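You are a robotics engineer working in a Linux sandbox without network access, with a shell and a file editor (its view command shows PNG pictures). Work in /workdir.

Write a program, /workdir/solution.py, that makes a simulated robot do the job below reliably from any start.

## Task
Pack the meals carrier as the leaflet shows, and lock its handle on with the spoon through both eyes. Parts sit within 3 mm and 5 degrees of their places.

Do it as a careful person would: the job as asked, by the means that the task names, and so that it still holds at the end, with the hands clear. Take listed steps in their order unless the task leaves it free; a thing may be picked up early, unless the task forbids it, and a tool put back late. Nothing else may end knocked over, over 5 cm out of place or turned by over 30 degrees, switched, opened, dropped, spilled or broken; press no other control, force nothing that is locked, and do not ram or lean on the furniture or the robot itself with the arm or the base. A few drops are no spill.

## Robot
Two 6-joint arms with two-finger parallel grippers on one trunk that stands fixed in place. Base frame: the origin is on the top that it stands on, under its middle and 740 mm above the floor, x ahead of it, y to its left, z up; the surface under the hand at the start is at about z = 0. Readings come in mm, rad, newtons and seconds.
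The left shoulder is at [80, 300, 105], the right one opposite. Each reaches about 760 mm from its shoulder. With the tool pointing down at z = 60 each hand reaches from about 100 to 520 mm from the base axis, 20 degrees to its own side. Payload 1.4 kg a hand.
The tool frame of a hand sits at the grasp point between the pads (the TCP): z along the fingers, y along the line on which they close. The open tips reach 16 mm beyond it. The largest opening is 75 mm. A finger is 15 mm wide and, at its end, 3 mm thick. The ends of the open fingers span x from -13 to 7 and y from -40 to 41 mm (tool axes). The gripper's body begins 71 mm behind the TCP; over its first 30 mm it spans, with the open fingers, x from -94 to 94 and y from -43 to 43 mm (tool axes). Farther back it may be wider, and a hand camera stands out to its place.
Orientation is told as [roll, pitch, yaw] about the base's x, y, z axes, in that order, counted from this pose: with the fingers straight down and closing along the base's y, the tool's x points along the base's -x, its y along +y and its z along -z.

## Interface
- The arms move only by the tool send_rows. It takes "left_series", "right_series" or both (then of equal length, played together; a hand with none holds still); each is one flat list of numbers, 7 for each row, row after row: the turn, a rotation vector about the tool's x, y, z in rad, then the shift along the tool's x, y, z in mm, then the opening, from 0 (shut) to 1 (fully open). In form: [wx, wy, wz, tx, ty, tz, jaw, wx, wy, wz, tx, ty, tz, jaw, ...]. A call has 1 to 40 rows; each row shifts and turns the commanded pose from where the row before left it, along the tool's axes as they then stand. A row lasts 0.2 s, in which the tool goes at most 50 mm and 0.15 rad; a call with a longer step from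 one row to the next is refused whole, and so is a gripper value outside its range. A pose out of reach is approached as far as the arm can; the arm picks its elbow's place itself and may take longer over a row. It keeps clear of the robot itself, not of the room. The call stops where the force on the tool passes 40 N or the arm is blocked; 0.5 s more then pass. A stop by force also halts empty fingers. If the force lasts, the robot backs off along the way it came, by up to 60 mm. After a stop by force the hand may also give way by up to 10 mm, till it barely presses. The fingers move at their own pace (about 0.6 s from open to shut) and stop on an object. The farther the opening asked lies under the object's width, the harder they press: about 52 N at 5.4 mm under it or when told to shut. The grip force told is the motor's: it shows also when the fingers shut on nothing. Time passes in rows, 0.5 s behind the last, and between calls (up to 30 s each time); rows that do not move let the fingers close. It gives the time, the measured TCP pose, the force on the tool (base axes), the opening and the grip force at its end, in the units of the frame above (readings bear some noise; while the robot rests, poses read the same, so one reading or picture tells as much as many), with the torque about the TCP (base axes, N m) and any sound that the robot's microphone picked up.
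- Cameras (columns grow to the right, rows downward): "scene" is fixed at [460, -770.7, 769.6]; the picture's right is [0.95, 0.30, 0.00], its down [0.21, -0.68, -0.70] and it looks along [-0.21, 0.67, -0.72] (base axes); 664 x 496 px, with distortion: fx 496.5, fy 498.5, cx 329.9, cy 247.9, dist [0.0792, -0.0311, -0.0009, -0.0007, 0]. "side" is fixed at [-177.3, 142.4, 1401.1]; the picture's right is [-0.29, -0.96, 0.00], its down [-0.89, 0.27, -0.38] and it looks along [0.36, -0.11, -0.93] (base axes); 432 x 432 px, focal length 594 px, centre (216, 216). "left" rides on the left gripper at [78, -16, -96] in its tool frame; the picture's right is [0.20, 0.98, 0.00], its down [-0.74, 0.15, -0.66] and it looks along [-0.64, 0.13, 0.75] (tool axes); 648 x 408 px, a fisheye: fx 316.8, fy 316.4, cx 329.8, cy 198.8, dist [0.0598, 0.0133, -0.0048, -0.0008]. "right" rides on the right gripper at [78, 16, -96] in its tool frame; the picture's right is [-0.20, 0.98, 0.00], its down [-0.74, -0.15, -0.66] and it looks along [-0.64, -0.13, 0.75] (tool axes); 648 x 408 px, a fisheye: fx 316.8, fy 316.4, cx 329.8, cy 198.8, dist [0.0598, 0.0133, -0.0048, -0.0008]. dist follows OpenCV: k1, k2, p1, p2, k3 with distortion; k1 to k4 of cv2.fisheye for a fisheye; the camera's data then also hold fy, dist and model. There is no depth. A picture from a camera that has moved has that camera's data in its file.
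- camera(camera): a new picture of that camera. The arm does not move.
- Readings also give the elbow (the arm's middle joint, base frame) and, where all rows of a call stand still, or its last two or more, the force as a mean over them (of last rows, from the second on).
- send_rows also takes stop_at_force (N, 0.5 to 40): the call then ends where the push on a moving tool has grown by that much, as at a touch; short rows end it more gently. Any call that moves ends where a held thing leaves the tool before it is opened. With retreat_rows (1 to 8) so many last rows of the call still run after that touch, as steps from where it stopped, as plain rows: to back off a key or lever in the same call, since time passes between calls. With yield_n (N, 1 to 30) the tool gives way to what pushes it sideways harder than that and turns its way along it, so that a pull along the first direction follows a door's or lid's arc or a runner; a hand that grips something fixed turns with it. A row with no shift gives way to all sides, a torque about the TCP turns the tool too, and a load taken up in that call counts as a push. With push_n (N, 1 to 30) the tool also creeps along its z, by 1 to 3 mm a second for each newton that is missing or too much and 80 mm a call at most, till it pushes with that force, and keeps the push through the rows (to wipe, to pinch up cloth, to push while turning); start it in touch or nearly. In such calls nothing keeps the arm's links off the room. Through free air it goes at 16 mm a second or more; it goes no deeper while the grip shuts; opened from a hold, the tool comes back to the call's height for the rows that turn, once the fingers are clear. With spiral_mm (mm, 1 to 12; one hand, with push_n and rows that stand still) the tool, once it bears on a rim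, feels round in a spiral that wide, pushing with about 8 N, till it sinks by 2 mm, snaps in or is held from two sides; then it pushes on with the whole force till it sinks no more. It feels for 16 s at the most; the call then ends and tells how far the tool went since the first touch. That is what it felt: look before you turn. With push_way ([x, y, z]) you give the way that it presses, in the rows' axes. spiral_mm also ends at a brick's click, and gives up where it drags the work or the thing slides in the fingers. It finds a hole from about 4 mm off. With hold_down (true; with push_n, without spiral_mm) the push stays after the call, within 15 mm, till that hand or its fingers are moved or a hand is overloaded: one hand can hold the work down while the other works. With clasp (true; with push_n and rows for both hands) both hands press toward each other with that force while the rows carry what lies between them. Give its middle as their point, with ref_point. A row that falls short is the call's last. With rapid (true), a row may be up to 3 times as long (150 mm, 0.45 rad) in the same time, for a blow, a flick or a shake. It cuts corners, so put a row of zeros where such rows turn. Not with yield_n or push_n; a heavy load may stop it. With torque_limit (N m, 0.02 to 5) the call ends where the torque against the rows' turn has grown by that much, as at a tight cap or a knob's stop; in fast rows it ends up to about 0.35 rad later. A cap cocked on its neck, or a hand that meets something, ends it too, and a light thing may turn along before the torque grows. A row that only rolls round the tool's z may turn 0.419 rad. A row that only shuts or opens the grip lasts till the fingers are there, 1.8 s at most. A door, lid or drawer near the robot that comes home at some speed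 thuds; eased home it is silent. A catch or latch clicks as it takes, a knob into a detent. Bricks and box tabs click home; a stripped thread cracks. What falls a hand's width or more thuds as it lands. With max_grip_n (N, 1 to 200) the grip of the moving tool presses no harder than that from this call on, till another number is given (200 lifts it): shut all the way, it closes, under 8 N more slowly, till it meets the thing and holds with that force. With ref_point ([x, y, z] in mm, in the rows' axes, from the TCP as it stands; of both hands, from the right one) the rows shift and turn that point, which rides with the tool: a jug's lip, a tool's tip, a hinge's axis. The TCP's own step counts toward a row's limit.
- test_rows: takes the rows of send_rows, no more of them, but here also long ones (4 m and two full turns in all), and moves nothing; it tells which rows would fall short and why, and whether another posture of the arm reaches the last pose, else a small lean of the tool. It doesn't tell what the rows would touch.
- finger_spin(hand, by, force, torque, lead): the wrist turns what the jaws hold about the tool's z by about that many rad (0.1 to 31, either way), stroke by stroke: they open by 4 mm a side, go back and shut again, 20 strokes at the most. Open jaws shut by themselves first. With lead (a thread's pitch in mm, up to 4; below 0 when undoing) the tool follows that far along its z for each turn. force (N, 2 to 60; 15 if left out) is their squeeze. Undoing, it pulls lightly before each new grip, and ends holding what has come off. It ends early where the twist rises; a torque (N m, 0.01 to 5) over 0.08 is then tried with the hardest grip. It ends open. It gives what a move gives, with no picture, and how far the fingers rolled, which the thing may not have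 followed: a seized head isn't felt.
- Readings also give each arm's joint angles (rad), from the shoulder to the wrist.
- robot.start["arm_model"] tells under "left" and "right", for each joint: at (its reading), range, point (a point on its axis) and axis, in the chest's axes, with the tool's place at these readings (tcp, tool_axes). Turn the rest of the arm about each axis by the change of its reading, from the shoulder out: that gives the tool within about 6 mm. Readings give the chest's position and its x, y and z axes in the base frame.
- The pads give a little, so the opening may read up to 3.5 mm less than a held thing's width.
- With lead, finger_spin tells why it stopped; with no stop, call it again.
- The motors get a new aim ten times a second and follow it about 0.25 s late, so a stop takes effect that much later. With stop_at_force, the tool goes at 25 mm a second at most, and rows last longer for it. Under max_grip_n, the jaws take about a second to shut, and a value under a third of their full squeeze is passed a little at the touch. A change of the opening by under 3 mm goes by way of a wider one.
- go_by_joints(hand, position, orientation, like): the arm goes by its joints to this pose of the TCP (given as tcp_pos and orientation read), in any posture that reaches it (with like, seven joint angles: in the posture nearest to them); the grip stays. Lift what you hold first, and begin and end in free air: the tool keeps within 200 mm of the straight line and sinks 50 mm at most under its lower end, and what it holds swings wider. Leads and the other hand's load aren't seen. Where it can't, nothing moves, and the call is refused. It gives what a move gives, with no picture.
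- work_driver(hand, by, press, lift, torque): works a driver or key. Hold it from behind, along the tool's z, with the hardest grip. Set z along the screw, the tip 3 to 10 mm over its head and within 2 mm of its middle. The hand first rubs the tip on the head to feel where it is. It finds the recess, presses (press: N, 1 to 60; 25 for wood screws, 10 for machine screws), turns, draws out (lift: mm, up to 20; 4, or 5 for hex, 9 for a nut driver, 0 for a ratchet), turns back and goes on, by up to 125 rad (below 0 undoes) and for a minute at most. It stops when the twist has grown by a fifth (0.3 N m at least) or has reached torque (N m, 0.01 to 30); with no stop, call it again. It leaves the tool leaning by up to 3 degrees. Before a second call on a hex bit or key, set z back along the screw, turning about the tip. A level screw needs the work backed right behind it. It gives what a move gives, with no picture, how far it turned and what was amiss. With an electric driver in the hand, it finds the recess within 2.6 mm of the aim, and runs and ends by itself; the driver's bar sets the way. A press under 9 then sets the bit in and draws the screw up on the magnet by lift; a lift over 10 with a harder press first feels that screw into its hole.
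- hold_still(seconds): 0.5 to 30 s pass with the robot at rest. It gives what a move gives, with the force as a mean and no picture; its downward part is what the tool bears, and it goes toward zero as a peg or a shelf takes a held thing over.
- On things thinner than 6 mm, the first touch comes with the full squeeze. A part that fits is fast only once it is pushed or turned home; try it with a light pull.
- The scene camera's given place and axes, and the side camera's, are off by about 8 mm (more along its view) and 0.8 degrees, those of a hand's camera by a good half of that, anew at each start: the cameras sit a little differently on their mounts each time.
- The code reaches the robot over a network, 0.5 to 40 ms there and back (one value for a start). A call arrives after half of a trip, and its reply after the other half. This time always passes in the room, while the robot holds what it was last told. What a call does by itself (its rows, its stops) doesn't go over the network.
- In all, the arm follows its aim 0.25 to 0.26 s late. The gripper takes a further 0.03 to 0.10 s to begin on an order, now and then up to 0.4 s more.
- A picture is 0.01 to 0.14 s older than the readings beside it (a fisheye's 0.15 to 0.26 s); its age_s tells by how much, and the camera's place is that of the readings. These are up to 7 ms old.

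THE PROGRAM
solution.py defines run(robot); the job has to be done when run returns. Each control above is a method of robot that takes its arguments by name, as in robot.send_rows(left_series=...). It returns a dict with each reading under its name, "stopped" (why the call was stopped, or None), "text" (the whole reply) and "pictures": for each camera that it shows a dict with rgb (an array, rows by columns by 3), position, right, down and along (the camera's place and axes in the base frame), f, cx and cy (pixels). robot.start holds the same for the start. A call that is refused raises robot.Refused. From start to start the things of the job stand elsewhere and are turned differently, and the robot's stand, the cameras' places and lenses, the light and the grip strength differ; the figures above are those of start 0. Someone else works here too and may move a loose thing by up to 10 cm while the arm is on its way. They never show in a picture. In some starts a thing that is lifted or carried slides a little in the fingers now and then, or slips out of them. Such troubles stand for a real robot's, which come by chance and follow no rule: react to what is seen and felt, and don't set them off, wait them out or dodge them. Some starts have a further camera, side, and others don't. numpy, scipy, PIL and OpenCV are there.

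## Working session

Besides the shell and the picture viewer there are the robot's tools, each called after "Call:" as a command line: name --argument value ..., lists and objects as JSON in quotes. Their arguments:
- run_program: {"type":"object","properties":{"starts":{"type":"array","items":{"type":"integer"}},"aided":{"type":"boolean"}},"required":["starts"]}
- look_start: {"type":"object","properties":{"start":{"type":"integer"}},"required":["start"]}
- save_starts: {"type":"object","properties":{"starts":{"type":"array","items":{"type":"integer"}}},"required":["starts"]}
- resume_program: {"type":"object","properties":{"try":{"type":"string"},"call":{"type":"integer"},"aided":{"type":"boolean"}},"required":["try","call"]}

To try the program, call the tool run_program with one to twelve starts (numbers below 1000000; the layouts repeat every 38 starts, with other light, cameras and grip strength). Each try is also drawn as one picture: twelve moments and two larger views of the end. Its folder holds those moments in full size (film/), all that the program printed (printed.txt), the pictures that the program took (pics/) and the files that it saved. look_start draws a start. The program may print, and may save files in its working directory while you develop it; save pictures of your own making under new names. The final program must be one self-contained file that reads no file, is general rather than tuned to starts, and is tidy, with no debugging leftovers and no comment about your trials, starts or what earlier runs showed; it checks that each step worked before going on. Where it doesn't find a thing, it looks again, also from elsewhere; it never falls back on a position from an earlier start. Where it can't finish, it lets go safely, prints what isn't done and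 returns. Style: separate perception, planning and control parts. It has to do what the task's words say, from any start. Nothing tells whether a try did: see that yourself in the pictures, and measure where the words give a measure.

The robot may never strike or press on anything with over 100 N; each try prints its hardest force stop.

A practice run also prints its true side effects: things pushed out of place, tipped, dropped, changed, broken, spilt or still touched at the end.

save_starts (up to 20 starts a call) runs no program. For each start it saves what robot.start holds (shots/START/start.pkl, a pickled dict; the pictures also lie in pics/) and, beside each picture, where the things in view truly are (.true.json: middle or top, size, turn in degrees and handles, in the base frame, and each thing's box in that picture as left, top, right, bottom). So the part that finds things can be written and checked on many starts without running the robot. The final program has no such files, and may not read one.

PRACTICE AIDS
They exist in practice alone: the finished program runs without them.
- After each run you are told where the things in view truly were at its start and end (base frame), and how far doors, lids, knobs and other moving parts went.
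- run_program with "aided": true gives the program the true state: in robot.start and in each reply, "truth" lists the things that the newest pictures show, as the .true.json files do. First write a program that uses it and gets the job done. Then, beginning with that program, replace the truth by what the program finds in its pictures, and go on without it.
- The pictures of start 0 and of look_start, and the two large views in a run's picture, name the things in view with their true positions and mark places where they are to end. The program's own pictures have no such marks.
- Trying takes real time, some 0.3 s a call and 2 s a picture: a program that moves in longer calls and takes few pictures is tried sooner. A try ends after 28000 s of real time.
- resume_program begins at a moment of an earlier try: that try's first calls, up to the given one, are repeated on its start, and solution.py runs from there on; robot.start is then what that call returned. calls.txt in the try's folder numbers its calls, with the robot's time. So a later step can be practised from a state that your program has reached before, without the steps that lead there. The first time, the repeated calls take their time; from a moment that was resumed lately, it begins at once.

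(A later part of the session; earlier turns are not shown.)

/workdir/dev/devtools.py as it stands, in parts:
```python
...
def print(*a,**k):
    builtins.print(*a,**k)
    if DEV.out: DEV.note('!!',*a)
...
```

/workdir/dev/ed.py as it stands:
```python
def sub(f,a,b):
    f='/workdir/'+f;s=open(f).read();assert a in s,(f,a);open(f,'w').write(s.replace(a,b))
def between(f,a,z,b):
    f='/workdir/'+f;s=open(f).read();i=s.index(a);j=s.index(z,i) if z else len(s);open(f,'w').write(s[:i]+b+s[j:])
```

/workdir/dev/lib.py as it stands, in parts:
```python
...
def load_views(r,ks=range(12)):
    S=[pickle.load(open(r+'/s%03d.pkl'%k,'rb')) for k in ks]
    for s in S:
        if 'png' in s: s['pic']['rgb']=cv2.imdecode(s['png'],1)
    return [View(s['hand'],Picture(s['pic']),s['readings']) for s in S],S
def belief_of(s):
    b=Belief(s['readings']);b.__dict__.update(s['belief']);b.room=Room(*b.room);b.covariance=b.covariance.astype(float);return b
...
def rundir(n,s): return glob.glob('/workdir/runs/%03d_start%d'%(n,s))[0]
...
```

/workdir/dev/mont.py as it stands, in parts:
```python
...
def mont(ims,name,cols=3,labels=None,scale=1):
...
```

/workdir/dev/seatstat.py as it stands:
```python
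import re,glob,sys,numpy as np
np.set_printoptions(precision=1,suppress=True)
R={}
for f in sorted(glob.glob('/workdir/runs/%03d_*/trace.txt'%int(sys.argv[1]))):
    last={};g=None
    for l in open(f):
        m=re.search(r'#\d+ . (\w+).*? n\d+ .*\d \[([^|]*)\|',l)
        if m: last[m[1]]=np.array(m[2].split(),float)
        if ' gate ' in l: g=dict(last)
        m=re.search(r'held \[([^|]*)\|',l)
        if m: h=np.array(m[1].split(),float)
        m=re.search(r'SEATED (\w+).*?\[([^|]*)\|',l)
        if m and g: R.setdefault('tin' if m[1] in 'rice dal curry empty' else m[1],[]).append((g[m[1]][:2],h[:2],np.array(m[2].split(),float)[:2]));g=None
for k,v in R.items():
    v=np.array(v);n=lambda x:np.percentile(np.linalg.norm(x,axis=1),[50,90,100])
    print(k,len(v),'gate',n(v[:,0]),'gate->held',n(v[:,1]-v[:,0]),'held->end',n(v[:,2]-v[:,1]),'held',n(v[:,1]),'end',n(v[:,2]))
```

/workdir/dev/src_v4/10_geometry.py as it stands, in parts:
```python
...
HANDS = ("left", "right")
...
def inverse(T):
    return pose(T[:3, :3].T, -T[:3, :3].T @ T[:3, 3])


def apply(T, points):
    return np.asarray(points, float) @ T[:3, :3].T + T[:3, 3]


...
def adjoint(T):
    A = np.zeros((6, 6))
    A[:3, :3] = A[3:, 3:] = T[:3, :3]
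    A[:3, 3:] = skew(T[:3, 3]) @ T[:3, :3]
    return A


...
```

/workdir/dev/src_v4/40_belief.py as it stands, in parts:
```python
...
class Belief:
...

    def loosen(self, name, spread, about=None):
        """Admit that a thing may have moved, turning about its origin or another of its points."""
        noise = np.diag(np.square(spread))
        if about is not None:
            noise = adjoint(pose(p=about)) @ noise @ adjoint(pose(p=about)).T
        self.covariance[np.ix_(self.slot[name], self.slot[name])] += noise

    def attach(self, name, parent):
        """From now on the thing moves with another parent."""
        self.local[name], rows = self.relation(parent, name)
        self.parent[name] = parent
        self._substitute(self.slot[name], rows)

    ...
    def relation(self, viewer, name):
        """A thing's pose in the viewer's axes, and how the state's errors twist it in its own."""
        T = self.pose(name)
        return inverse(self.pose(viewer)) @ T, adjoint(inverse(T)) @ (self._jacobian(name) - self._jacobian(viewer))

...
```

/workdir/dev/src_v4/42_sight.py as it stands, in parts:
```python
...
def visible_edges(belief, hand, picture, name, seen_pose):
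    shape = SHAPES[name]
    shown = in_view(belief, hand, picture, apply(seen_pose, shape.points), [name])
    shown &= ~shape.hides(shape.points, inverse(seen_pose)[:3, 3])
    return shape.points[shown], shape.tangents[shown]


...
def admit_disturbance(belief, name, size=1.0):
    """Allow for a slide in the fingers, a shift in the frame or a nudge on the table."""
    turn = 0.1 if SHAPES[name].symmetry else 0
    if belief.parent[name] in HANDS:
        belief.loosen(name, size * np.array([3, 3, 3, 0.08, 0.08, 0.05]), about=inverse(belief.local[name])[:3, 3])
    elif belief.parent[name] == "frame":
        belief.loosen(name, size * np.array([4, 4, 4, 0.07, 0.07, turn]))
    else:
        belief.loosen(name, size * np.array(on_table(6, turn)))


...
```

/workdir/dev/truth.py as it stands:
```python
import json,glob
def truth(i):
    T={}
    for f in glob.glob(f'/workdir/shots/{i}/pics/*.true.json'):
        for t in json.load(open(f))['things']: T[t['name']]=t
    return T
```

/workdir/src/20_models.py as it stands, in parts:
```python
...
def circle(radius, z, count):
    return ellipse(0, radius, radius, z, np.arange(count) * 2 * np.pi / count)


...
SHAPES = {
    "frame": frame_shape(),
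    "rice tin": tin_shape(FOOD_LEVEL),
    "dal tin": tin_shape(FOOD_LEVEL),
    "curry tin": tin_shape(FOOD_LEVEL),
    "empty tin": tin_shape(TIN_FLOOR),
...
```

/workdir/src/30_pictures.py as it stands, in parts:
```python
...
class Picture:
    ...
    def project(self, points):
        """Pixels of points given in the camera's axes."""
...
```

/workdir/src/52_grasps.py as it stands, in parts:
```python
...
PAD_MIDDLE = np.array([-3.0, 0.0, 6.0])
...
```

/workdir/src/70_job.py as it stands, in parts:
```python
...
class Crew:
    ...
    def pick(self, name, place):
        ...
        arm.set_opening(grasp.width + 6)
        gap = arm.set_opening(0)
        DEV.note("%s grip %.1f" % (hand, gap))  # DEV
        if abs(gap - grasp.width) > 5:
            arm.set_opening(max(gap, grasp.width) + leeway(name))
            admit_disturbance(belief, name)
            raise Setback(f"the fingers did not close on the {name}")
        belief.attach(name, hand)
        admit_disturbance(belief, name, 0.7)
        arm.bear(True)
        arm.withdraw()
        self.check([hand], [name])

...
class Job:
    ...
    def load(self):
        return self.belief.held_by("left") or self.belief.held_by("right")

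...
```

```bash
cd /workdir && export OMP_NUM_THREADS=1 OPENBLAS_NUM_THREADS=1 && dev/tr 19 39 815 824 1 | head -14; echo; dev/tr 19 41 655 680 1 | head -34; echo; dev/tr 19 43 228 246 1| tail -20; echo; dev/tr 19 46 828 837 1 | tail -12; echo; dev/tr 19 45 915 920 1 | head
```

```text
 816 SEATED lid 0.42 [-0.3 -1.2 173.4 | 0.0 0.1 y-100.1] true [ -0.4 -2.2 185. ] 0 [381.0, 42.0, 110.0] 38.0
 816 == ck8 call 524
 816 ERRAND handle seat
 823 !! Setback: the handle does not show where it should be
 823 == ck9 call 527
 823 ERRAND handle seat
 823 !! Setback: the handle does not show where it should be
 823 == ck10 call 528
 823 ERRAND handle seat
 823 !! Setback: the handle does not show where it should be
 823 == ck11 call 529
 823 ERRAND handle seat
 823 !! Setback: the handle does not show where it should be
 823 == ck12 call 530

 660 #85 l cup n29 sup 0.89 z2.3 d 2.4/0.4 [0.9 -1.6 138.7 | -0.1 -0.3 y-30.2] 
 660 #84 r frame n60 sup 0.75 z1.6 d 1.1/0.2 W[401.5 -71.5 -0.1 | -0.0 -0.0 y39.6] 
 660 #85 l frame n142 sup 0.82 z1.4 d 0.7/0.1 W[401.4 -71.6 0.1 | -0.0 -0.0 y39.6] 
 660 #84 r empty tin n72 sup 0.62 z2.7 d 1.0/0.1 [0.1 -1.2 131.1 | 0.2 0.0 y29.7] 
 660 #85 l empty tin n84 sup 0.60 z0.9 d 0.2/0.1 [-0.4 -1.2 131.3 | 0.1 0.1 y29.7] 
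 660 gate [ 1.7 -0.6 -0.3] 7
 666 #87 l cup n30 sup 0.91 z0.5 d 0.4/0.3 [-0.7 -0.5 140.7 | -0.1 -0.2 y-30.0] 
 666 #86 r frame n68 sup 0.74 z1.2 d 1.2/0.2 W[401.3 -71.1 -0.0 | -0.1 0.0 y39.7] 
 666 #87 l frame n142 sup 0.81 z1.3 d 0.6/0.0 W[401.4 -71.2 0.1 | 0.0 -0.0 y39.7] 
 666 #86 r empty tin n75 sup 0.66 z1.9 d 0.6/0.1 [-0.0 -1.0 131.2 | 0.1 0.1 y29.7] 
 666 #87 l empty tin n83 sup 0.62 z0.9 d 0.2/0.1 [-0.2 -1.1 131.3 | 0.1 0.1 y29.7] 
 666 gate [-0.6 -0.7 1.1] 4
 669 !! Setback: the cup does not show where it should be
 669 == ck6 call 401
 679 ERRAND cup seat
 679 cost 3.2

 231 #23 r rice tin n88 sup 0.66 z0.7 d 1.6/0.2 W[294.4 200.3 0.1 | -0.0 0.0 y-0.0] 
 231 #23 r frame n96 sup 0.93 z1.3 d 0.6/0.3 W[311.7 43.1 -0.2 | -0.0 -0.0 y45.2] 
 231 #23 r curry tin n156 sup 0.75 z0.7 d 0.3/0.1 W[340.8 361.1 -0.1 | 0.0 -0.0 y-0.0] 
 231 #23 r handle n98 sup 0.96 z0.6 d 0.2/0.1 W[430.6 129.4 -0.1 | -0.0 0.0 y85.7] 
 243 #24 r rice tin n139 sup 0.32 z2.5 d 4.2/0.5 W[292.1 202.7 2.6 | 0.0 -0.5 y0.2] 
 243 !! Setback: the rice tin does not show where it should be
 243 == ck2 call 87

 830 #111 l cup n28 sup 0.91 z0.6 d 0.3/0.2 [-0.8 2.3 139.6 | 0.2 -0.1 y-40.1] 
 830 #112 r cup n33 sup 0.92 z1.2 d 0.6/0.5 [-0.6 2.6 139.7 | 0.6 -0.2 y-40.1] 
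 830 #111 l frame n68 sup 0.78 z1.5 d 1.2/0.9 W[278.7 210.2 0.0 | 0.0 -0.0 y57.1] 
 830 #112 r frame n168 sup 0.81 z1.4 d 0.4/0.5 W[278.8 210.0 -0.0 | 0.0 0.0 y57.6] 
 830 #111 l empty tin n106 sup 0.74 z1.0 d 0.3/0.1 [-0.2 0.9 131.4 | 0.0 -0.0 y70.6] 
 830 #112 r empty tin n82 sup 0.59 z0.3 d 0.1/0.0 [0.0 0.9 131.4 | 0.0 -0.0 y70.5] 
 830 gate [-0.1 1.7 0.9] 8
 835 !! Setback: the cup does not show where it should be
 835 == ck7 call 517

 919 !! Setback: the handle does not show where it should be
 919 == ck13 call 573
 919 ERRAND handle seat
 919 !! Setback: the handle does not show where it should be
 919 == ck14 call 574
 919 ERRAND handle seat
 919 !! Setback: the handle does not show where it should be
 919 == ck15 call 575
 919 ERRAND handle seat
 919 !! Setback: the handle does not show where it should be
```

```bash
cd /workdir && export OMP_NUM_THREADS=1 OPENBLAS_NUM_THREADS=1 && cat > /tmp/t.py <<'E'
exec(open('/workdir/dev/lib.py').read())
def at(st,t):
    r=rundir(19,st)
    return [k for k in range(len(glob.glob(r+'/s*.pkl'))) if abs(pickle.load(open(r+'/s%03d.pkl'%k,'rb'))['t']-t)<1]
ims=[];L=[]
for st,t,n,c in((39,823,'handle',1),(45,919,'handle',1),(41,669,'cup',2),(43,243,'rice tin',1),(46,835,'cup',1)):
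    for k in at(st,t)[:c]:
        (v,),(s,)=load_views(rundir(19,st),[k]);b=belief_of(s);T=b.relation(v.hand+' camera',n)[0];im=v.picture.rgb.copy()
        P=visible_edges(b,v.hand,v.picture,n,T)[0]
        for p in v.picture.project(apply(T,SHAPES[n].points)): cv2.circle(im,tuple(np.rint(p).astype(int).tolist()),1,(255,0,255),-1)
        for p in v.picture.project(apply(T,P)): cv2.circle(im,tuple(np.rint(p).astype(int).tolist()),1,(255,255,0),-1)
        ims.append(im);L.append('%d #%d %s %d'%(st,k,n,len(P)))
mont(ims,'a.png',2,L)
E
python /tmp/t.py
```

```text
(no output)
```

View /workdir/dev/a.png

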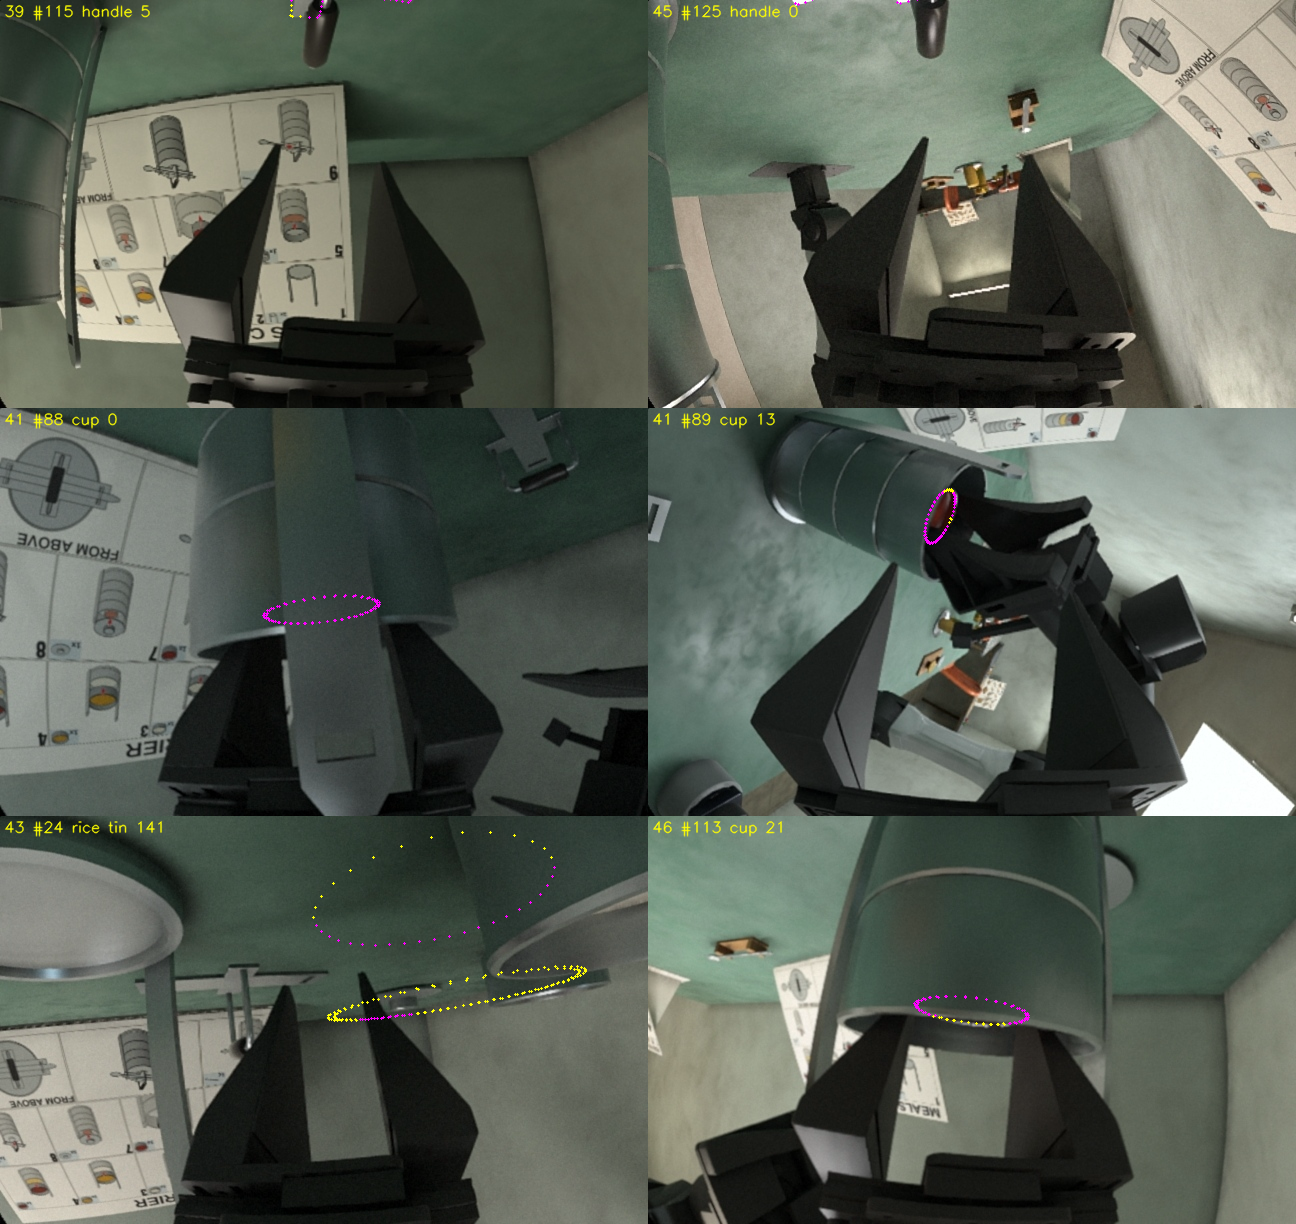

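```bash
cd /workdir && export OMP_NUM_THREADS=1 OPENBLAS_NUM_THREADS=1 && python dev/seatstat.py 19; grep -h SEATED runs/019_start4[1-4]/trace.txt | cut -c1-100; for s in 41 42 43 44 46 47 50; do echo $s $(awk '/ERRAND spoon/{f=1} f' runs/019_start$s/trace.txt | grep -o "gate\|BLOCKED\|Setback" | sed 's/gate/g/;s/BLOCKED/B/;s/Setback/S/' | tr -d '\n'); done
```

```text
tin 45 gate [0.9 1.9 3.3] gate->held [1.2 1.8 2.5] held->end [0.3 0.9 2.1] held [1.2 2.  3.6] end [1.4 2.  3.4]
cup 9 gate [0.8 1.4 1.6] gate->held [1.1 2.3 2.8] held->end [0.5 0.9 0.9] held [1.2 1.8 2.6] end [1.4 1.9 2.4]
lid 9 gate [0.9 1.4 1.6] gate->held [0.8 1.3 1.4] held->end [0.2 0.5 0.7] held [1.4 1.6 1.9] end [1.3 1.6 1.8]
handle 7 gate [0.4 0.8 0.9] gate->held [1.  1.6 1.9] held->end [0.6 0.7 0.7] held [1.2 1.5 1.6] end [1.  1.4 1.5]
spoon 6 gate [51.4 51.7 51.7] gate->held [32.3 33.2 33.5] held->end [ 2.2 12.1 21.4] held [19.  19.8 20.2] end [18.7 20.1 20.6]
 331 SEATED rice tin 0.40 [1.2 -0.1 5.0 | -0.1 0.1 y-80.1] true [-1.4 -0.1 29. ] 0 [402.0, -71.0, 11
 414 SEATED dal tin 0.36 [0.2 0.2 47.1 | 0.3 -0.2 y-39.9] true [ 0. -0. 71.] 0 [402.0, -71.0, 110.0]
 513 SEATED curry tin 0.21 [-0.1 -0.2 89.2 | 0.2 -0.1 y-30.5] true [  0.  -0. 113.] 0 [402.0, -71.0,
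 605 SEATED empty tin 0.67 [-1.1 -1.4 131.3 | 0.4 0.1 y29.7] true [ -0.1   1.4 155. ] 0 [402.0, -71.
 729 SEATED cup 0.48 [1.2 -0.8 136.1 | -0.1 0.6 y-29.8] true [ -0.8   0.6 150. ] 0 [402.0, -71.0, 11
 814 SEATED lid 0.39 [-0.9 -0.7 173.5 | 0.0 -0.0 y-79.9] true [  0.6   0.8 185. ] 0 [402.0, -71.0, 1
 884 SEATED handle 0.33 [1.0 -0.0 197.6 | -0.0 -0.0 y-0.6] true [ -1.4  -0.1 227. ] 0 [402.0, -71.0,
 998 SEATED spoon 0.26 [-19.2 0.0 177.7 | 0.6 0.4 y-179.9] true [ 17.8  -0.6 201. ] 0 [402.0, -71.0,
 327 SEATED rice tin 0.33 [1.0 0.2 5.3 | 0.1 -0.0 y-179.7] true [ 1.   0.3 29. ] 0 [231.0, 113.0, 11
 419 SEATED dal tin 1.71 [0.3 -0.5 47.2 | 0.2 -0.1 y-60.0] true [ 0.3 -1.  71. ] 0 [231.0, 113.0, 11
 442 SEATED dal tin 1.57 [0.7 -0.6 47.1 | 0.1 0.1 y-60.0] true [ 0.3 -1.  71. ] 0 [231.0, 113.0, 110
 581 SEATED dal tin 0.70 [2.1 0.0 47.2 | 0.1 -0.0 y-69.9] true [ 1.9  0.6 71. ] 0 [232.0, 115.0, 110
 688 SEATED curry tin 0.55 [1.3 -0.6 89.3 | -0.1 0.1 y170.2] true [  1.    0.3 113. ] 0 [232.0, 115.
 778 SEATED empty tin 0.51 [1.3 -0.8 131.0 | -0.0 0.0 y-40.1] true [  1.2  -0.7 155. ] 0 [232.0, 115
 850 SEATED cup 0.51 [1.5 -0.4 136.2 | -0.5 -0.5 y-9.8] true [  1.    0.3 150. ] 0 [232.0, 115.0, 11
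 930 SEATED lid 0.53 [-0.4 -1.1 173.5 | 0.0 -0.0 y-100.1] true [ -0.7  -1.2 185. ] 0 [232.0, 115.0, 
 994 SEATED handle 0.28 [0.2 -0.8 197.6 | -0.0 -0.0 y-0.1] true [  0.3  -1.  227. ] 0 [232.0, 115.0,
1101 SEATED spoon 0.32 [-18.2 0.5 178.2 | 0.2 0.2 y-179.7] true [-18.    0.8 201. ] 0 [232.0, 115.0,
 435 SEATED rice tin 0.34 [0.6 0.8 5.0 | 0.1 -0.3 y-40.0] true [ 0.7  0.7 29. ] 0 [312.0, 43.0, 110.
 540 SEATED dal tin 1.76 [0.0 1.0 47.2 | 0.1 -0.1 y-89.8] true [ 0.   1.4 71. ] 0 [312.0, 43.0, 110.
 560 SEATED dal tin 1.77 [0.1 1.0 47.0 | -0.0 -0.1 y-89.8] true [ 0.   1.4 71. ] 0 [312.0, 43.0, 110
 662 SEATED dal tin 1.14 [1.5 3.1 47.3 | -0.0 -0.0 y-90.1] true [ 1.4  2.8 71. ] 0 [312.0, 43.0, 110
 683 SEATED dal tin 1.15 [1.7 3.0 47.1 | 0.0 0.0 y-90.1] true [ 1.4  2.8 71. ] 0 [312.0, 43.0, 110.0
 780 SEATED dal tin 0.60 [0.6 1.7 46.7 | 0.1 -0.2 y-89.8] true [ 0.   1.4 71. ] 0 [312.0, 43.0, 110.
 877 SEATED curry tin 0.40 [-0.1 0.7 89.2 | 0.2 -0.0 y-51.0] true [  0.    1.4 113. ] 0 [312.0, 43.0
 965 SEATED empty tin 0.59 [0.5 -0.3 131.2 | -0.1 -0.0 y30.1] true [  0.   0. 155.] 0 [312.0, 43.0, 
1038 SEATED cup 0.33 [0.9 0.3 136.2 | -0.3 -0.6 y-10.0] true [  1.4   0.  150. ] 0 [312.0, 43.0, 110
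1119 SEATED lid 0.46 [0.8 -1.1 173.4 | -0.0 0.0 y-99.7] true [  0.7  -0.7 185. ] 0 [312.0, 43.0, 110
1185 SEATED handle 0.25 [0.7 0.3 197.4 | 0.1 0.0 y0.3] true [  1.4   0.  227. ] 0 [312.0, 43.0, 110.
1304 SEATED spoon 2.08 [-19.3 -3.3 178.3 | 2.8 4.6 y179.8] true [-17.7  -0.7 201. ] 0 [312.0, 43.0, 
1322 SEATED spoon 0.58 [-18.4 -1.6 177.4 | 0.7 0.6 y-179.8] true [-17.7  -0.7 201. ] 0 [312.0, 43.0,
 247 SEATED rice tin 0.58 [-1.3 -1.2 5.0 | 0.0 -0.0 y-140.3] true [ 0.7  1.2 29. ] 0 [281.0, 85.0, 1
 356 SEATED dal tin 0.42 [-0.6 -1.1 46.9 | -0.1 -0.1 y-30.0] true [ 0.7  1.2 71. ] 0 [281.0, 85.0, 1
 457 SEATED curry tin 0.84 [-1.2 -2.2 89.1 | 0.0 -0.0 y-170.0] true [  0.4   2.2 113. ] 0 [281.0, 85
 478 SEATED curry tin 0.74 [-0.9 -2.0 89.2 | -0.1 0.0 y-170.0] true [  0.4   2.2 113. ] 0 [281.0, 85
 575 SEATED empty tin 0.63 [-1.1 -1.5 131.0 | 0.0 0.1 y-60.1] true [  0.7   1.2 155. ] 0 [281.0, 85.
 659 SEATED cup 0.39 [0.0 -0.5 136.3 | -0.4 -0.8 y-10.0] true [ -0.3   1.  150. ] 0 [281.0, 85.0, 11
 740 SEATED lid 0.62 [-0.7 -1.7 173.4 | 0.1 -0.0 y-109.9] true [  0.4   2.2 185. ] 0 [281.0, 85.0, 1
 813 SEATED handle 0.23 [0.6 0.3 197.5 | -0.0 0.0 y-1.1] true [ -1.   -0.3 227. ] 0 [281.0, 85.0, 11
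1142 SEATED spoon 6.89 [0.3 -7.4 185.3 | -2.2 -8.0 y177.2] true [ 18.9  -1.1 201. ] 0 [283.0, 87.0, 
1162 SEATED spoon 3.10 [-18.3 4.5 179.2 | 0.5 -7.9 y-179.8] true [ 18.9  -1.1 201. ] 0 [283.0, 87.0,
1276 SEATED spoon 1.21 [-20.3 3.2 181.0 | 1.4 -0.6 y179.9] true [ 19.9  -0.9 201. ] 0 [283.0, 87.0, 
1294 SEATED spoon 0.66 [-20.1 1.7 179.1 | 0.0 -1.2 y-179.8] true [ 19.9  -0.9 201. ] 0 [283.0, 87.0,
41 gggggg
42 gggggg
43 ggggggggS
44 ggggBggggggggSggggggggggggSggggggggSggggggS
46 ggggggggBgBgBSgggggSggggSggggggggBgggSggggSggggggSgggggBgBggggSgggBgggggSgggSgggggggBgSg
47 gggggggSggBggggg
50 gSgggBgggSggggggSSSSSSSS
```

```bash
cd /workdir && t=$(grep "ERRAND spoon" runs/019_start47/trace.txt | head -1 | awk '{print $1}'); dev/tr 19 47 $((t+38)) $((t+110)) 2 | grep -v " frame " | cut -c1-100
```

```text
1009 #138 r spoon n56 sup 0.94 z2.3 d 1.3/0.9 [186.7 -0.3 176.7 | -1.0 0.7 y0.1] 
1009 #139 l spoon n36 sup 0.96 z1.4 d 2.5/0.3 [186.2 -0.3 176.5 | -0.9 0.4 y0.1] 
1011 step r 14 S [ 0.1 -0.6 0.8] miss [ 0.2 0. -0.1] turn 2
1012 step r 14 S [ 0.6 0.8 -0. ] miss [0.4 0.8 1.1] turn 4
1013 step r 7 S [ 0.6 0.8 -0. ] miss [-0.4 0.8 1.3] turn 3
1015 step r 7 S [ 0.6 0.8 -0. ] miss [0.2 0.4 0.7] turn 4
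1015 #140 r spoon n56 sup 0.87 z1.1 d 0.8/0.7 [167.9 0.3 178.7 | -0.5 0.4 y0.1] 
1015 #141 l spoon n42 sup 0.97 z2.2 d 1.6/0.4 [167.4 0.4 178.6 | -0.3 0.1 y0.1] 
1015 gate [-0.6 -0.3 -1.8] 7
1017 step r 14 P [-0.6 -0.8 0.1] miss [ 0.1 0.4 -1. ] turn 1
1018 step r 14 P [-0.6 -0.8 0.1] miss [ 0.7 0.6 -0.1] turn 3
1019 step r 7 S [ 0.6 0.8 -0. ] miss [ 1.1 0. -0.4] turn 2
1020 step r 7 S [ 0.6 0.8 -0. ] miss [-1.4 0.1 -1.2] turn 4
1020 #142 r spoon n55 sup 0.86 z1.2 d 1.0/0.6 [167.2 0.4 180.6 | 0.3 -0.4 y0.2] 
1020 #143 l spoon n42 sup 0.96 z2.2 d 1.6/0.6 [167.2 0.5 180.3 | -0.0 -0.6 y0.2] 
1020 gate [-0.7 0. 1.1] 10
1022 step r 7 P [0.7 0.7 0. ] miss [-0.2 0.4 0.1] turn 6
1023 step r 7 P [0.7 0.7 0. ] miss [-0.7 -0.6 0.6] turn 8
1024 step r 7 P [0.7 0.7 0. ] miss [-1.1 -0.7 -0.2] turn 2
1029 step r 14 S [ 0.6 0.8 -0. ] miss [-1.2 0.3 -0.3] turn 3
1031 step r 14 S [ 0.6 0.8 -0. ] miss [-0.7 -0. -0.3] turn 3
1032 step r 14 S [ 0.6 0.8 -0. ] miss [-0.7 1.4 -0.9] turn 5
1033 step r 14 S [ 0.6 0.8 -0. ] miss [-0.3 -0.4 -0.2] turn 4
1034 step r 14 S [ 0.6 0.8 -0. ] miss [-0.5 -1. -0.4] turn 3
1035 step r 14 S [ 0.6 0.8 -0. ] miss [-0.1 -0. -0.2] turn 2
1036 step r 7 S [0.6 0.8 0. ] miss [-0.3 -0.6 -0.5] turn 3
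1037 step r 7 S [0.6 0.8 0. ] miss [-0.6 -0.4 -0.2] turn 4
1037 #144 r spoon n43 sup 0.76 z1.5 d 1.1/0.8 [50.5 -0.7 178.5 | -0.6 0.6 y-0.4] 
1037 #145 l spoon n71 sup 0.67 z0.9 d 1.8/0.2 [50.6 -0.7 178.5 | -0.5 0.6 y-0.4] 
1037 gate [-0.6 0.2 -2.3] 15
1040 step r 14 P [-0.6 -0.7 0.2] miss [-0.1 -1.9 0.1] turn 3
1041 step r 7 S [ 0.6 0.8 -0. ] miss [ 1.6 -0.6 1.4] turn 6
1042 step r 7 S [ 0.6 0.8 -0. ] miss [-1. 1.3 0.6] turn 5
1042 #146 r spoon n42 sup 0.79 z1.0 d 0.4/0.6 [51.3 0.3 178.4 | -0.2 0.6 y-0.2] 
1042 #147 l spoon n67 sup 0.68 z0.9 d 0.8/0.1 [51.3 0.3 178.4 | -0.2 0.5 y-0.2] 
1042 gate [ 0.4 0.6 -1.7] 9
1044 step r 14 P [-0.6 -0.8 0.1] miss [ 0.2 -2.3 1.6] turn 3
1045 step r 7 S [ 0.6 0.8 -0. ] miss [ 0.2 -0.6 2.4] turn 6
1046 step r 7 S [ 0.6 0.8 -0. ] miss [-0.7 -0.8 1.6] turn 6
1046 #148 r spoon n42 sup 0.79 z0.4 d 0.2/0.1 [50.2 -0.4 178.6 | -0.4 -0.1 y-0.2] 
1046 #149 l spoon n68 sup 0.68 z0.4 d 0.3/0.1 [50.1 -0.4 178.5 | -0.4 -0.2 y-0.2] 
1046 gate [-0.9 0. -2. ] 9
1048 step r 14 P [-0.6 -0.8 0. ] miss [ 0.8 -1.3 0.9] turn 6
1049 step r 7 S [ 0.6 0.8 -0. ] miss [ 0.6 0.7 -0.6] turn 3
1050 step r 7 S [ 0.6 0.8 -0. ] miss [-0.2 -0.1 -0.7] turn 3
1050 #150 r spoon n42 sup 0.74 z0.4 d 0.3/0.1 [50.0 -1.7 180.9 | 0.2 0.3 y0.1] 
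1050 #151 l spoon n67 sup 0.82 z2.2 d 2.1/0.5 [49.9 -1.6 180.9 | 0.3 -0.2 y0.2] 
1050 gate [-0.5 -0.9 0.9] 6
1053 step r 7 P [ 0.7 0.7 -0. ] miss [ 0.3 0.2 -0.1] turn 1
1054 step r 7 P [ 0.7 0.7 -0. ] miss [ 0.4 0.7 -0.9] turn 3
1055 step r 7 P [ 0.7 0.7 -0. ] miss [-0.2 1.5 -0.9] turn 4
1056 step r 7 P [ 0.7 0.7 -0. ] miss [ 0. 0.7 -1. ] turn 5
1057 step r 7 P [ 0.7 0.7 -0. ] miss [ 0.1 -0.4 0.5] turn 4
1057 #153 l spoon n68 sup 0.89 z2.9 d 7.5/12.8 [20.3 -6.5 176.1 | -0.5 12.8 y-0.4] DIST1.0
1057 #152 r spoon n24 sup 0.57 z2.8 d 4.7/3.0 [17.8 -4.4 174.6 | -1.2 13.1 y-2.9] DIST1.0
1057 held [17.3 -3.7 174.5 | -1.2 13.0 y-3.0]
1057 !! Setback: the spoon has not gone home
1057 == ck12 call 689
1061 step r 14 S [-0.6 -0.8 -0. ] miss [-0.5 -0.8 0.2] turn 6
1062 step r 14 S [-0.6 -0.8 -0. ] miss [-0.6 -0.4 -0.2] turn 7
1063 step r 14 S [-0.6 -0.8 -0. ] miss [-0. 0.6 -0.2] turn 7
1064 step r 14 S [-0.6 -0.8 -0. ] miss [-0.2 -0.5 -0.4] turn 5
1065 step r 14 S [-0.6 -0.8 -0. ] miss [-0.1 -0.1 -1. ] turn 7
1066 step r 14 S [-0.6 -0.8 -0. ] miss [-0.2 -1. -1.8] turn 6
1068 step r 14 S [-0.6 -0.8 -0. ] miss [-0.6 -0.9 -1.7] turn 4
1069 step r 14 S [-0.6 -0.8 -0. ] miss [-0.2 -0.9 -1.4] turn 7
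1070 step r 14 S [-0.6 -0.8 -0. ] miss [-0.6 -0.7 -1.6] turn 9
1071 step r 14 S [-0.6 -0.8 0. ] miss [-0.1 -1. -1.4] turn 6
1072 step r 14 S [-0.6 -0.8 0. ] miss [ 0.5 -0.1 1.1] turn 10
1073 step r 14 S [-0.6 -0.8 0. ] miss [1.8 2. 1.6] turn 10
1073 ERRAND spoon seat
1073 cost 0.0
```

```bash
cd /workdir && export OMP_NUM_THREADS=1 OPENBLAS_NUM_THREADS=1 && cat > /tmp/e.py <<'E'
exec(open('/workdir/dev/ed.py').read())
between('src/40_belief.py','    def loosen','    def attach','''    def loosen(self, name, spread, axes=None):
        """Admit that a thing may have moved; the spread is told in its own axes, or in others given in them."""
        noise = np.diag(np.square(spread))
        if axes is not None:
            noise = adjoint(axes) @ noise @ adjoint(axes).T
        self.covariance[np.ix_(self.slot[name], self.slot[name])] += noise

''')
sub('src/42_sight.py','''np.array([3, 3, 3, 0.08, 0.08, 0.05]), about=inverse(belief.local[name])[:3, 3])''','''np.array([3, 0.7, 3, 0.015, 0.07, 0.015]), inverse(belief.local[name]))''')
sub('src/42_sight.py','Allow for a slide in the fingers','Allow for a slide along the pads')
sub('src/70_job.py','''        admit_disturbance(belief, name, 0.7)
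''','''        belief.loosen(name, (2, 2, 2, 0.055, 0.055, 0.055), inverse(belief.local[name]))
''')
E
python /tmp/e.py; python dev/replay.py 19 60 50 | cut -c1-130 & python dev/replay.py 19 36 47 > /tmp/o; wait; cat /tmp/o
```

```text
-- 50
137 1002 r l89:0.90/1.1 tip [ 66.7   0.1 205.1] bowl [ -1.4 205.2] true [194.0, 206.0] 3
139 1006 r l89:0.87/1.5 tip [ 67.4  -0.  203. ] bowl [ -0.6 204.4] true [191.0, 206.0] 4
141 1010 r l88:0.85/1.8 tip [ 66.4  -0.2 206.6] bowl [ -0.6 206.1] true [194.0, 208.0] 5
143 1017 r l87:0.84/2.7 tip [ 64.7  -7.5 209.8] bowl [-13.4 204.6] true [195.0, 205.0] 5
145 1022 r l79:0.84/1.1 tip [ 63.5  -0.1 205.8] bowl [ -0.6 204. ] true [189.0, 205.0] 5
147 1040 r l80:0.38/1.5 tip [-50.5   1.3 202.9] bowl [ 11.5 204.1] true [186.0, 206.0] 6
149 1047 r l82:0.37/2.7 tip [-54.1  -2.3 206.4] bowl [ 10.5 205.8] true [194.0, 208.0] 11
153 1078 r l68:0.90/3.4 tip [ 63.4   0.1 207.9] bowl [ 10.1 203.1] true [194.0, 209.0] 13
155 1082 r l68:0.89/2.5 tip [ 63.1   0.5 208.5] bowl [  8.8 204.2] true [195.0, 211.0] 17
157 1086 r l68:0.91/2.7 tip [ 64.5   1.  209.2] bowl [  9.7 205.3] true [195.0, 214.0] 20
159 1091 r l69:0.84/2.6 tip [ 64.2   2.2 209.3] bowl [  8.5 205.9] true [194.0, 215.0] 28
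-- 47
140 1014 r r59:0.82/1.9 l54:0.95/1.9 tip [ 63.6  -0.2 203.2] bowl [  0.3 204. ] true [197.0, 206.0] 2
142 1020 r r61:0.79/0.9 l53:0.96/0.6 tip [ 63.7   0.8 205.3] bowl [ -0.1 205.9] true [199.0, 208.0] 2
144 1037 r r49:0.75/0.7 l83:0.75/1.3 tip [-53.8   0.1 202.8] bowl [ -1.3 204.4] true [196.0, 206.0] 3
146 1041 r r49:0.73/0.7 l84:0.76/1.0 tip [-52.7   0.5 203.3] bowl [  0.2 203.8] true [197.0, 205.0] 2
148 1046 r r48:0.74/0.7 l83:0.77/0.5 tip [-54.    0.1 203. ] bowl [ -0.8 204.2] true [197.0, 206.0] 2
150 1050 r r45:0.71/0.5 l84:0.70/0.9 tip [-52.8  -0.4 205.2] bowl [ -0.4 205.2] true [198.0, 207.0] 2
152 1057 r r43:0.57/1.1 l78:0.73/0.6 tip [-84.    0.4 202.4] bowl [  0.2 204.4] true [197.0, 206.0] 2
156 1091 r r59:0.82/1.8 l58:0.94/1.7 tip [ 65.5  -3.4 203.8] bowl [ -1.2 205.5] true [199.0, 207.0] 1
158 1095 r r60:0.80/1.2 l56:0.96/1.7 tip [ 65.7   0.2 203.4] bowl [ -1.1 205.6] true [198.0, 207.0] 2
160 1103 r r59:0.77/0.5 l56:0.97/0.8 tip [ 67.1   0.4 204.8] bowl [  1.4 205. ] true [199.0, 207.0] 2
162 1124 r r47:0.70/1.3 l43:0.83/2.7 tip [-52.9  -1.7 202.9] bowl [ -0.5 204.7] true [197.0, 207.0] 2
164 1128 r r48:0.73/0.7 l45:0.80/1.3 tip [-53.1  -1.3 202.8] bowl [ -0.9 203.8] true [197.0, 206.0] 2
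166 1136 r r46:0.75/1.0 l39:0.82/1.1 tip [-53.9  -0.1 202.6] bowl [ -0.3 203.6] true [197.0, 205.0] 1
168 1140 r r46:0.79/0.7 l43:0.83/1.5 tip [-54.3  -1.1 204.1] bowl [ -0.8 204. ] true [198.0, 206.0] 1
170 1147 r r40:0.62/0.9 l55:0.80/1.2 tip [-85.5   0.4 204.2] bowl [  0.1 205. ] true [199.0, 206.0] 1
172 1162 f r65:0.62/1.0 l56:0.77/2.7 tip [-87.4  -0.9 200.9] bowl [  0.5 203. ] true [198.0, 205.0] 0
```

```bash
cd /workdir && export OMP_NUM_THREADS=1 OPENBLAS_NUM_THREADS=1 && cat > /tmp/t.py <<'E'
exec(open('/workdir/dev/lib.py').read())
for st in (41,42,43,44,46,47,50):
    r=rundir(19,st);n=len(glob.glob(r+'/s*.pkl'));S=[pickle.load(open(r+'/s%03d.pkl'%k,'rb')) for k in range(100,n)]
    K=[k for k,s in enumerate(S) if s['belief']['parent'].get('spoon') in HANDS]
    b=belief_of(S[K[0]]);G=inverse(b.local['spoon']);h=b.parent['spoon']
    print(st,100+K[0],'pad',apply(G,PAD_MIDDLE).round(1),'z',G[:3,2].round(2),'y',G[:3,1].round(2),'gap',[S[k]['readings'][h][1] for k in K[:24:4]],'tilt',[S[k]['truth']['locking spoon']['tilt'] for k in K[:26:2]])
r=rundir(19,50)
mont([load_views(r,[k])[0][0].picture.rgb for k in (132,133,137,138,159,160)],'a.png',2,(132,133,137,138,159,160))
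E
python /tmp/t.py
```

```text
41 130 pad [83.1 -0.3 25.9] z [-0.47  0.11 -0.88] y [ 0.   -0.99 -0.12] gap [26.9, 26.9, 26.9, 26.6] tilt [1, 3, 3, 2, 1, 1, 1, 1]
42 143 pad [83.5  1.3 27. ] z [-0.46  0.   -0.89] y [-0.01 -1.    0.  ] gap [27.4, 27.4, 27.4, 27.4] tilt [0, 0, 1, 1, 1, 2, 2, 2]
43 169 pad [84.  -1.  25.6] z [-0.59  0.   -0.81] y [-0. -1.  0.] gap [27.3, 27.3, 27.3, 27.3, 27.3] tilt [0, 1, 1, 1, 1, 1, 1, 1, 1, 1]
44 116 pad [83.8 -0.3 25.7] z [-0.47  0.11 -0.88] y [-0.   -0.99 -0.12] gap [26.6, 26.6, 26.6, 26.6, 26.4, 26.4] tilt [1, 1, 1, 1, 2, 2, 2, 2, 2, 2, 2, 2, 1]
46 151 pad [84.3 -0.3 26.7] z [-0.47  0.   -0.88] y [-0. -1.  0.] gap [27.3, 27.3, 27.3, 27.3, 27.3, 27.3] tilt [0, 2, 1, 1, 1, 1, 2, 1, 1, 0, 1, 2, 2]
47 137 pad [83.8  0.2 25.9] z [-0.47 -0.   -0.88] y [-0.   -1.    0.01] gap [27.2, 27.2, 27.2, 27.2, 27.2, 27.2] tilt [1, 3, 2, 2, 3, 2, 2, 2, 2, 11, 1, 2, 2]
50 134 pad [84.1 -0.5 23.9] z [-0.28  0.23 -0.93] y [-0.35 -0.93 -0.12] gap [28.2, 27.7, 27.5, 27.0, 26.6, 26.4] tilt [0, 2, 3, 4, 5, 5, 5, 6, 11, 10, 13, 17, 20]
```

View /workdir/dev/a.png

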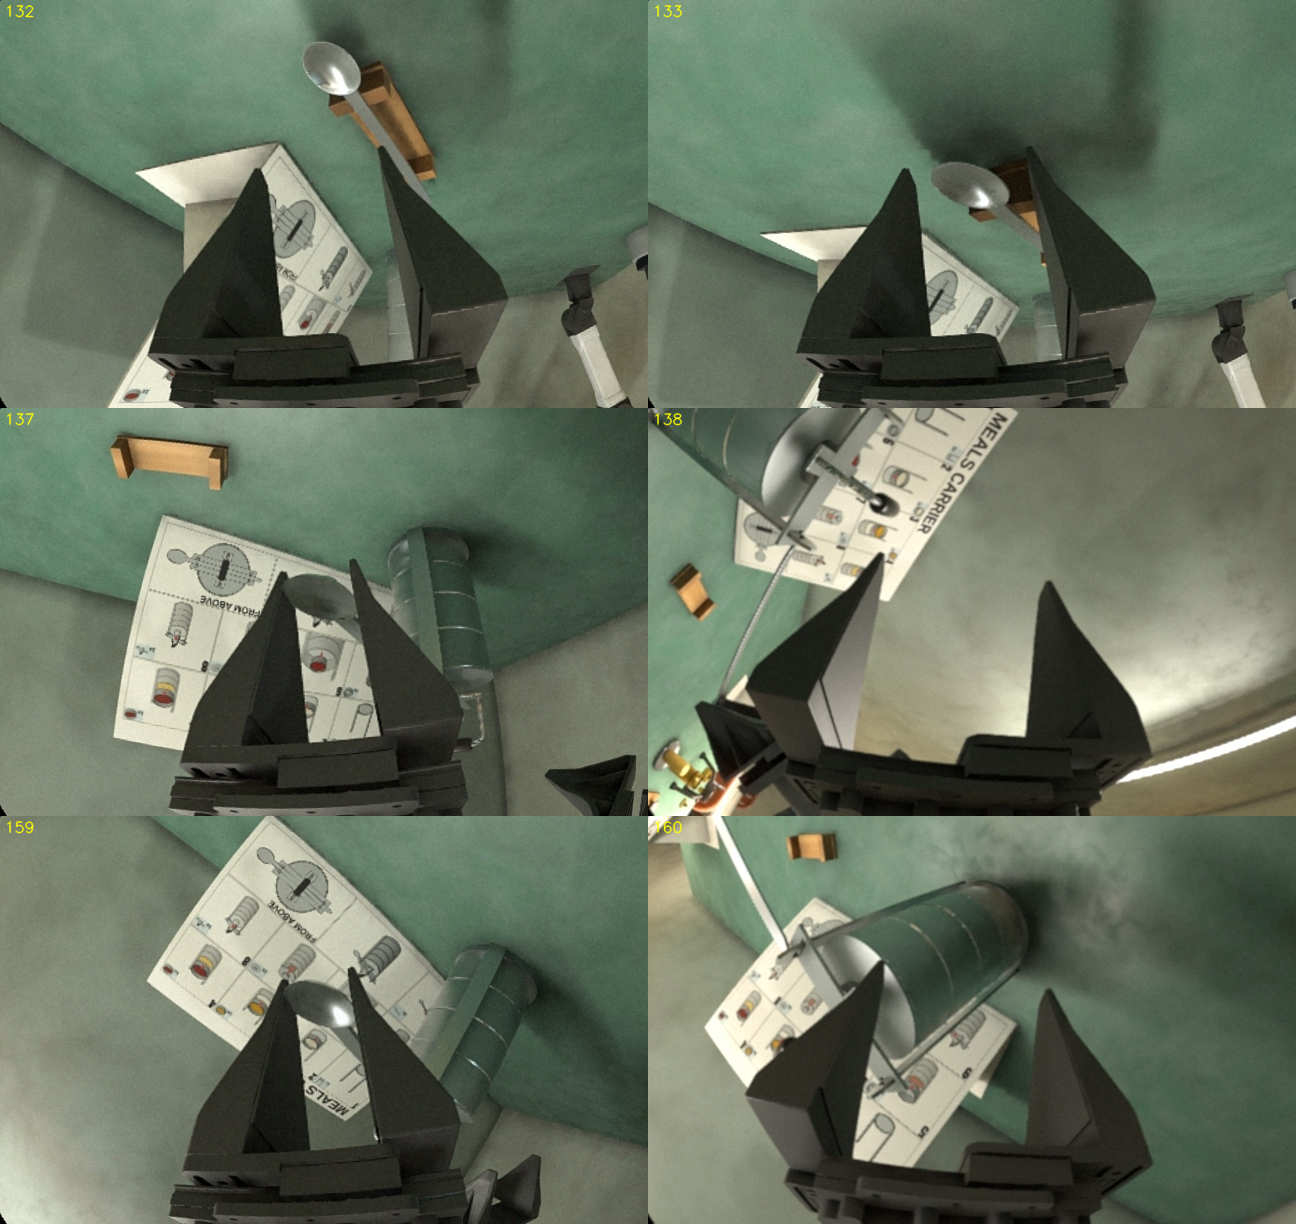

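```bash
cd /workdir && dev/tr 19 50 920 1003 1 | grep -v " frame \| rest " | cut -c1-110
```

```text
 929 #122 r handle n110 sup 0.90 z0.8 d 0.2/0.2 [0.2 -0.0 233.6 | -0.1 -0.2 y180.0] 
 929 #123 l handle n123 sup 0.68 z1.6 d 1.6/0.5 [0.1 -0.1 233.6 | -0.1 -0.4 y180.0] 
 936 #124 r handle n111 sup 0.88 z0.6 d 0.1/0.2 [0.4 1.3 225.2 | 0.1 -0.1 y-179.8] 
 936 #125 l handle n111 sup 0.71 z1.4 d 1.2/0.3 [0.4 1.4 225.2 | 0.1 -0.2 y-179.8] 
 936 gate [0.7 1.2 1.3] 3
 941 #126 r handle n110 sup 0.89 z0.3 d 0.1/0.1 [-0.4 0.7 225.9 | 0.2 0.0 y179.9] 
 941 #127 l handle n111 sup 0.74 z1.2 d 1.0/0.1 [-0.3 0.8 225.8 | 0.3 0.1 y179.9] 
 941 gate [-0.2 1. 1.9] 4
 946 #128 r handle n92 sup 0.87 z1.2 d 0.4/0.4 [-0.9 0.6 197.4 | -0.3 0.3 y179.7] 
 946 #129 l handle n92 sup 0.83 z1.2 d 0.9/0.3 [-0.8 0.6 197.4 | -0.3 0.1 y179.7] 
 946 held [-1.4 0.3 197.5 | -0.3 0.2 y179.7]
 954 #130 r handle n98 sup 0.79 z0.5 d 0.6/0.9 [-0.9 -0.3 197.2 | -0.3 0.4 y179.2] 
 954 #131 l handle n91 sup 0.82 z1.5 d 1.0/0.4 [-0.8 -0.3 197.1 | -0.1 0.0 y179.3] 
 954 SEATED handle 0.42 [-1.2 -0.4 197.5 | -0.0 0.0 y179.3] true [ -0.8 -0.6 227. ] 0 [440.0, -49.0, 110.0] -1
 954 == ck10 call 566
 954 ERRAND spoon seat
 966 #132 r spoon n45 sup 0.93 z0.8 d 0.8/0.2 W[410.2 -388.6 0.0 | 0.0 0.0 y-81.1] 
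 975 #133 r spoon n44 sup 0.84 z1.4 d 1.8/0.1 W[410.7 -387.7 0.1 | -0.0 0.0 y-81.2] 
 975 gate [ 1.2 -0.3 -0.8] 3
 978 right grip 28.5
 986 !! Setback: the spoon does not show where it should be
 986 == ck11 call 588
 988 ERRAND spoon seat
 988 cost 0.4
 997 #136 l spoon n71 sup 0.91 z1.0 d 2.3/2.1 [184.4 -0.0 183.4 | 0.6 -1.1 y-0.9] 
1002 #138 l spoon n72 sup 0.89 z0.9 d 0.9/0.4 [170.9 -0.1 179.9 | -0.0 -0.5 y-0.3] 
1002 gate [ 3.2 0.6 -0.2] 13
```

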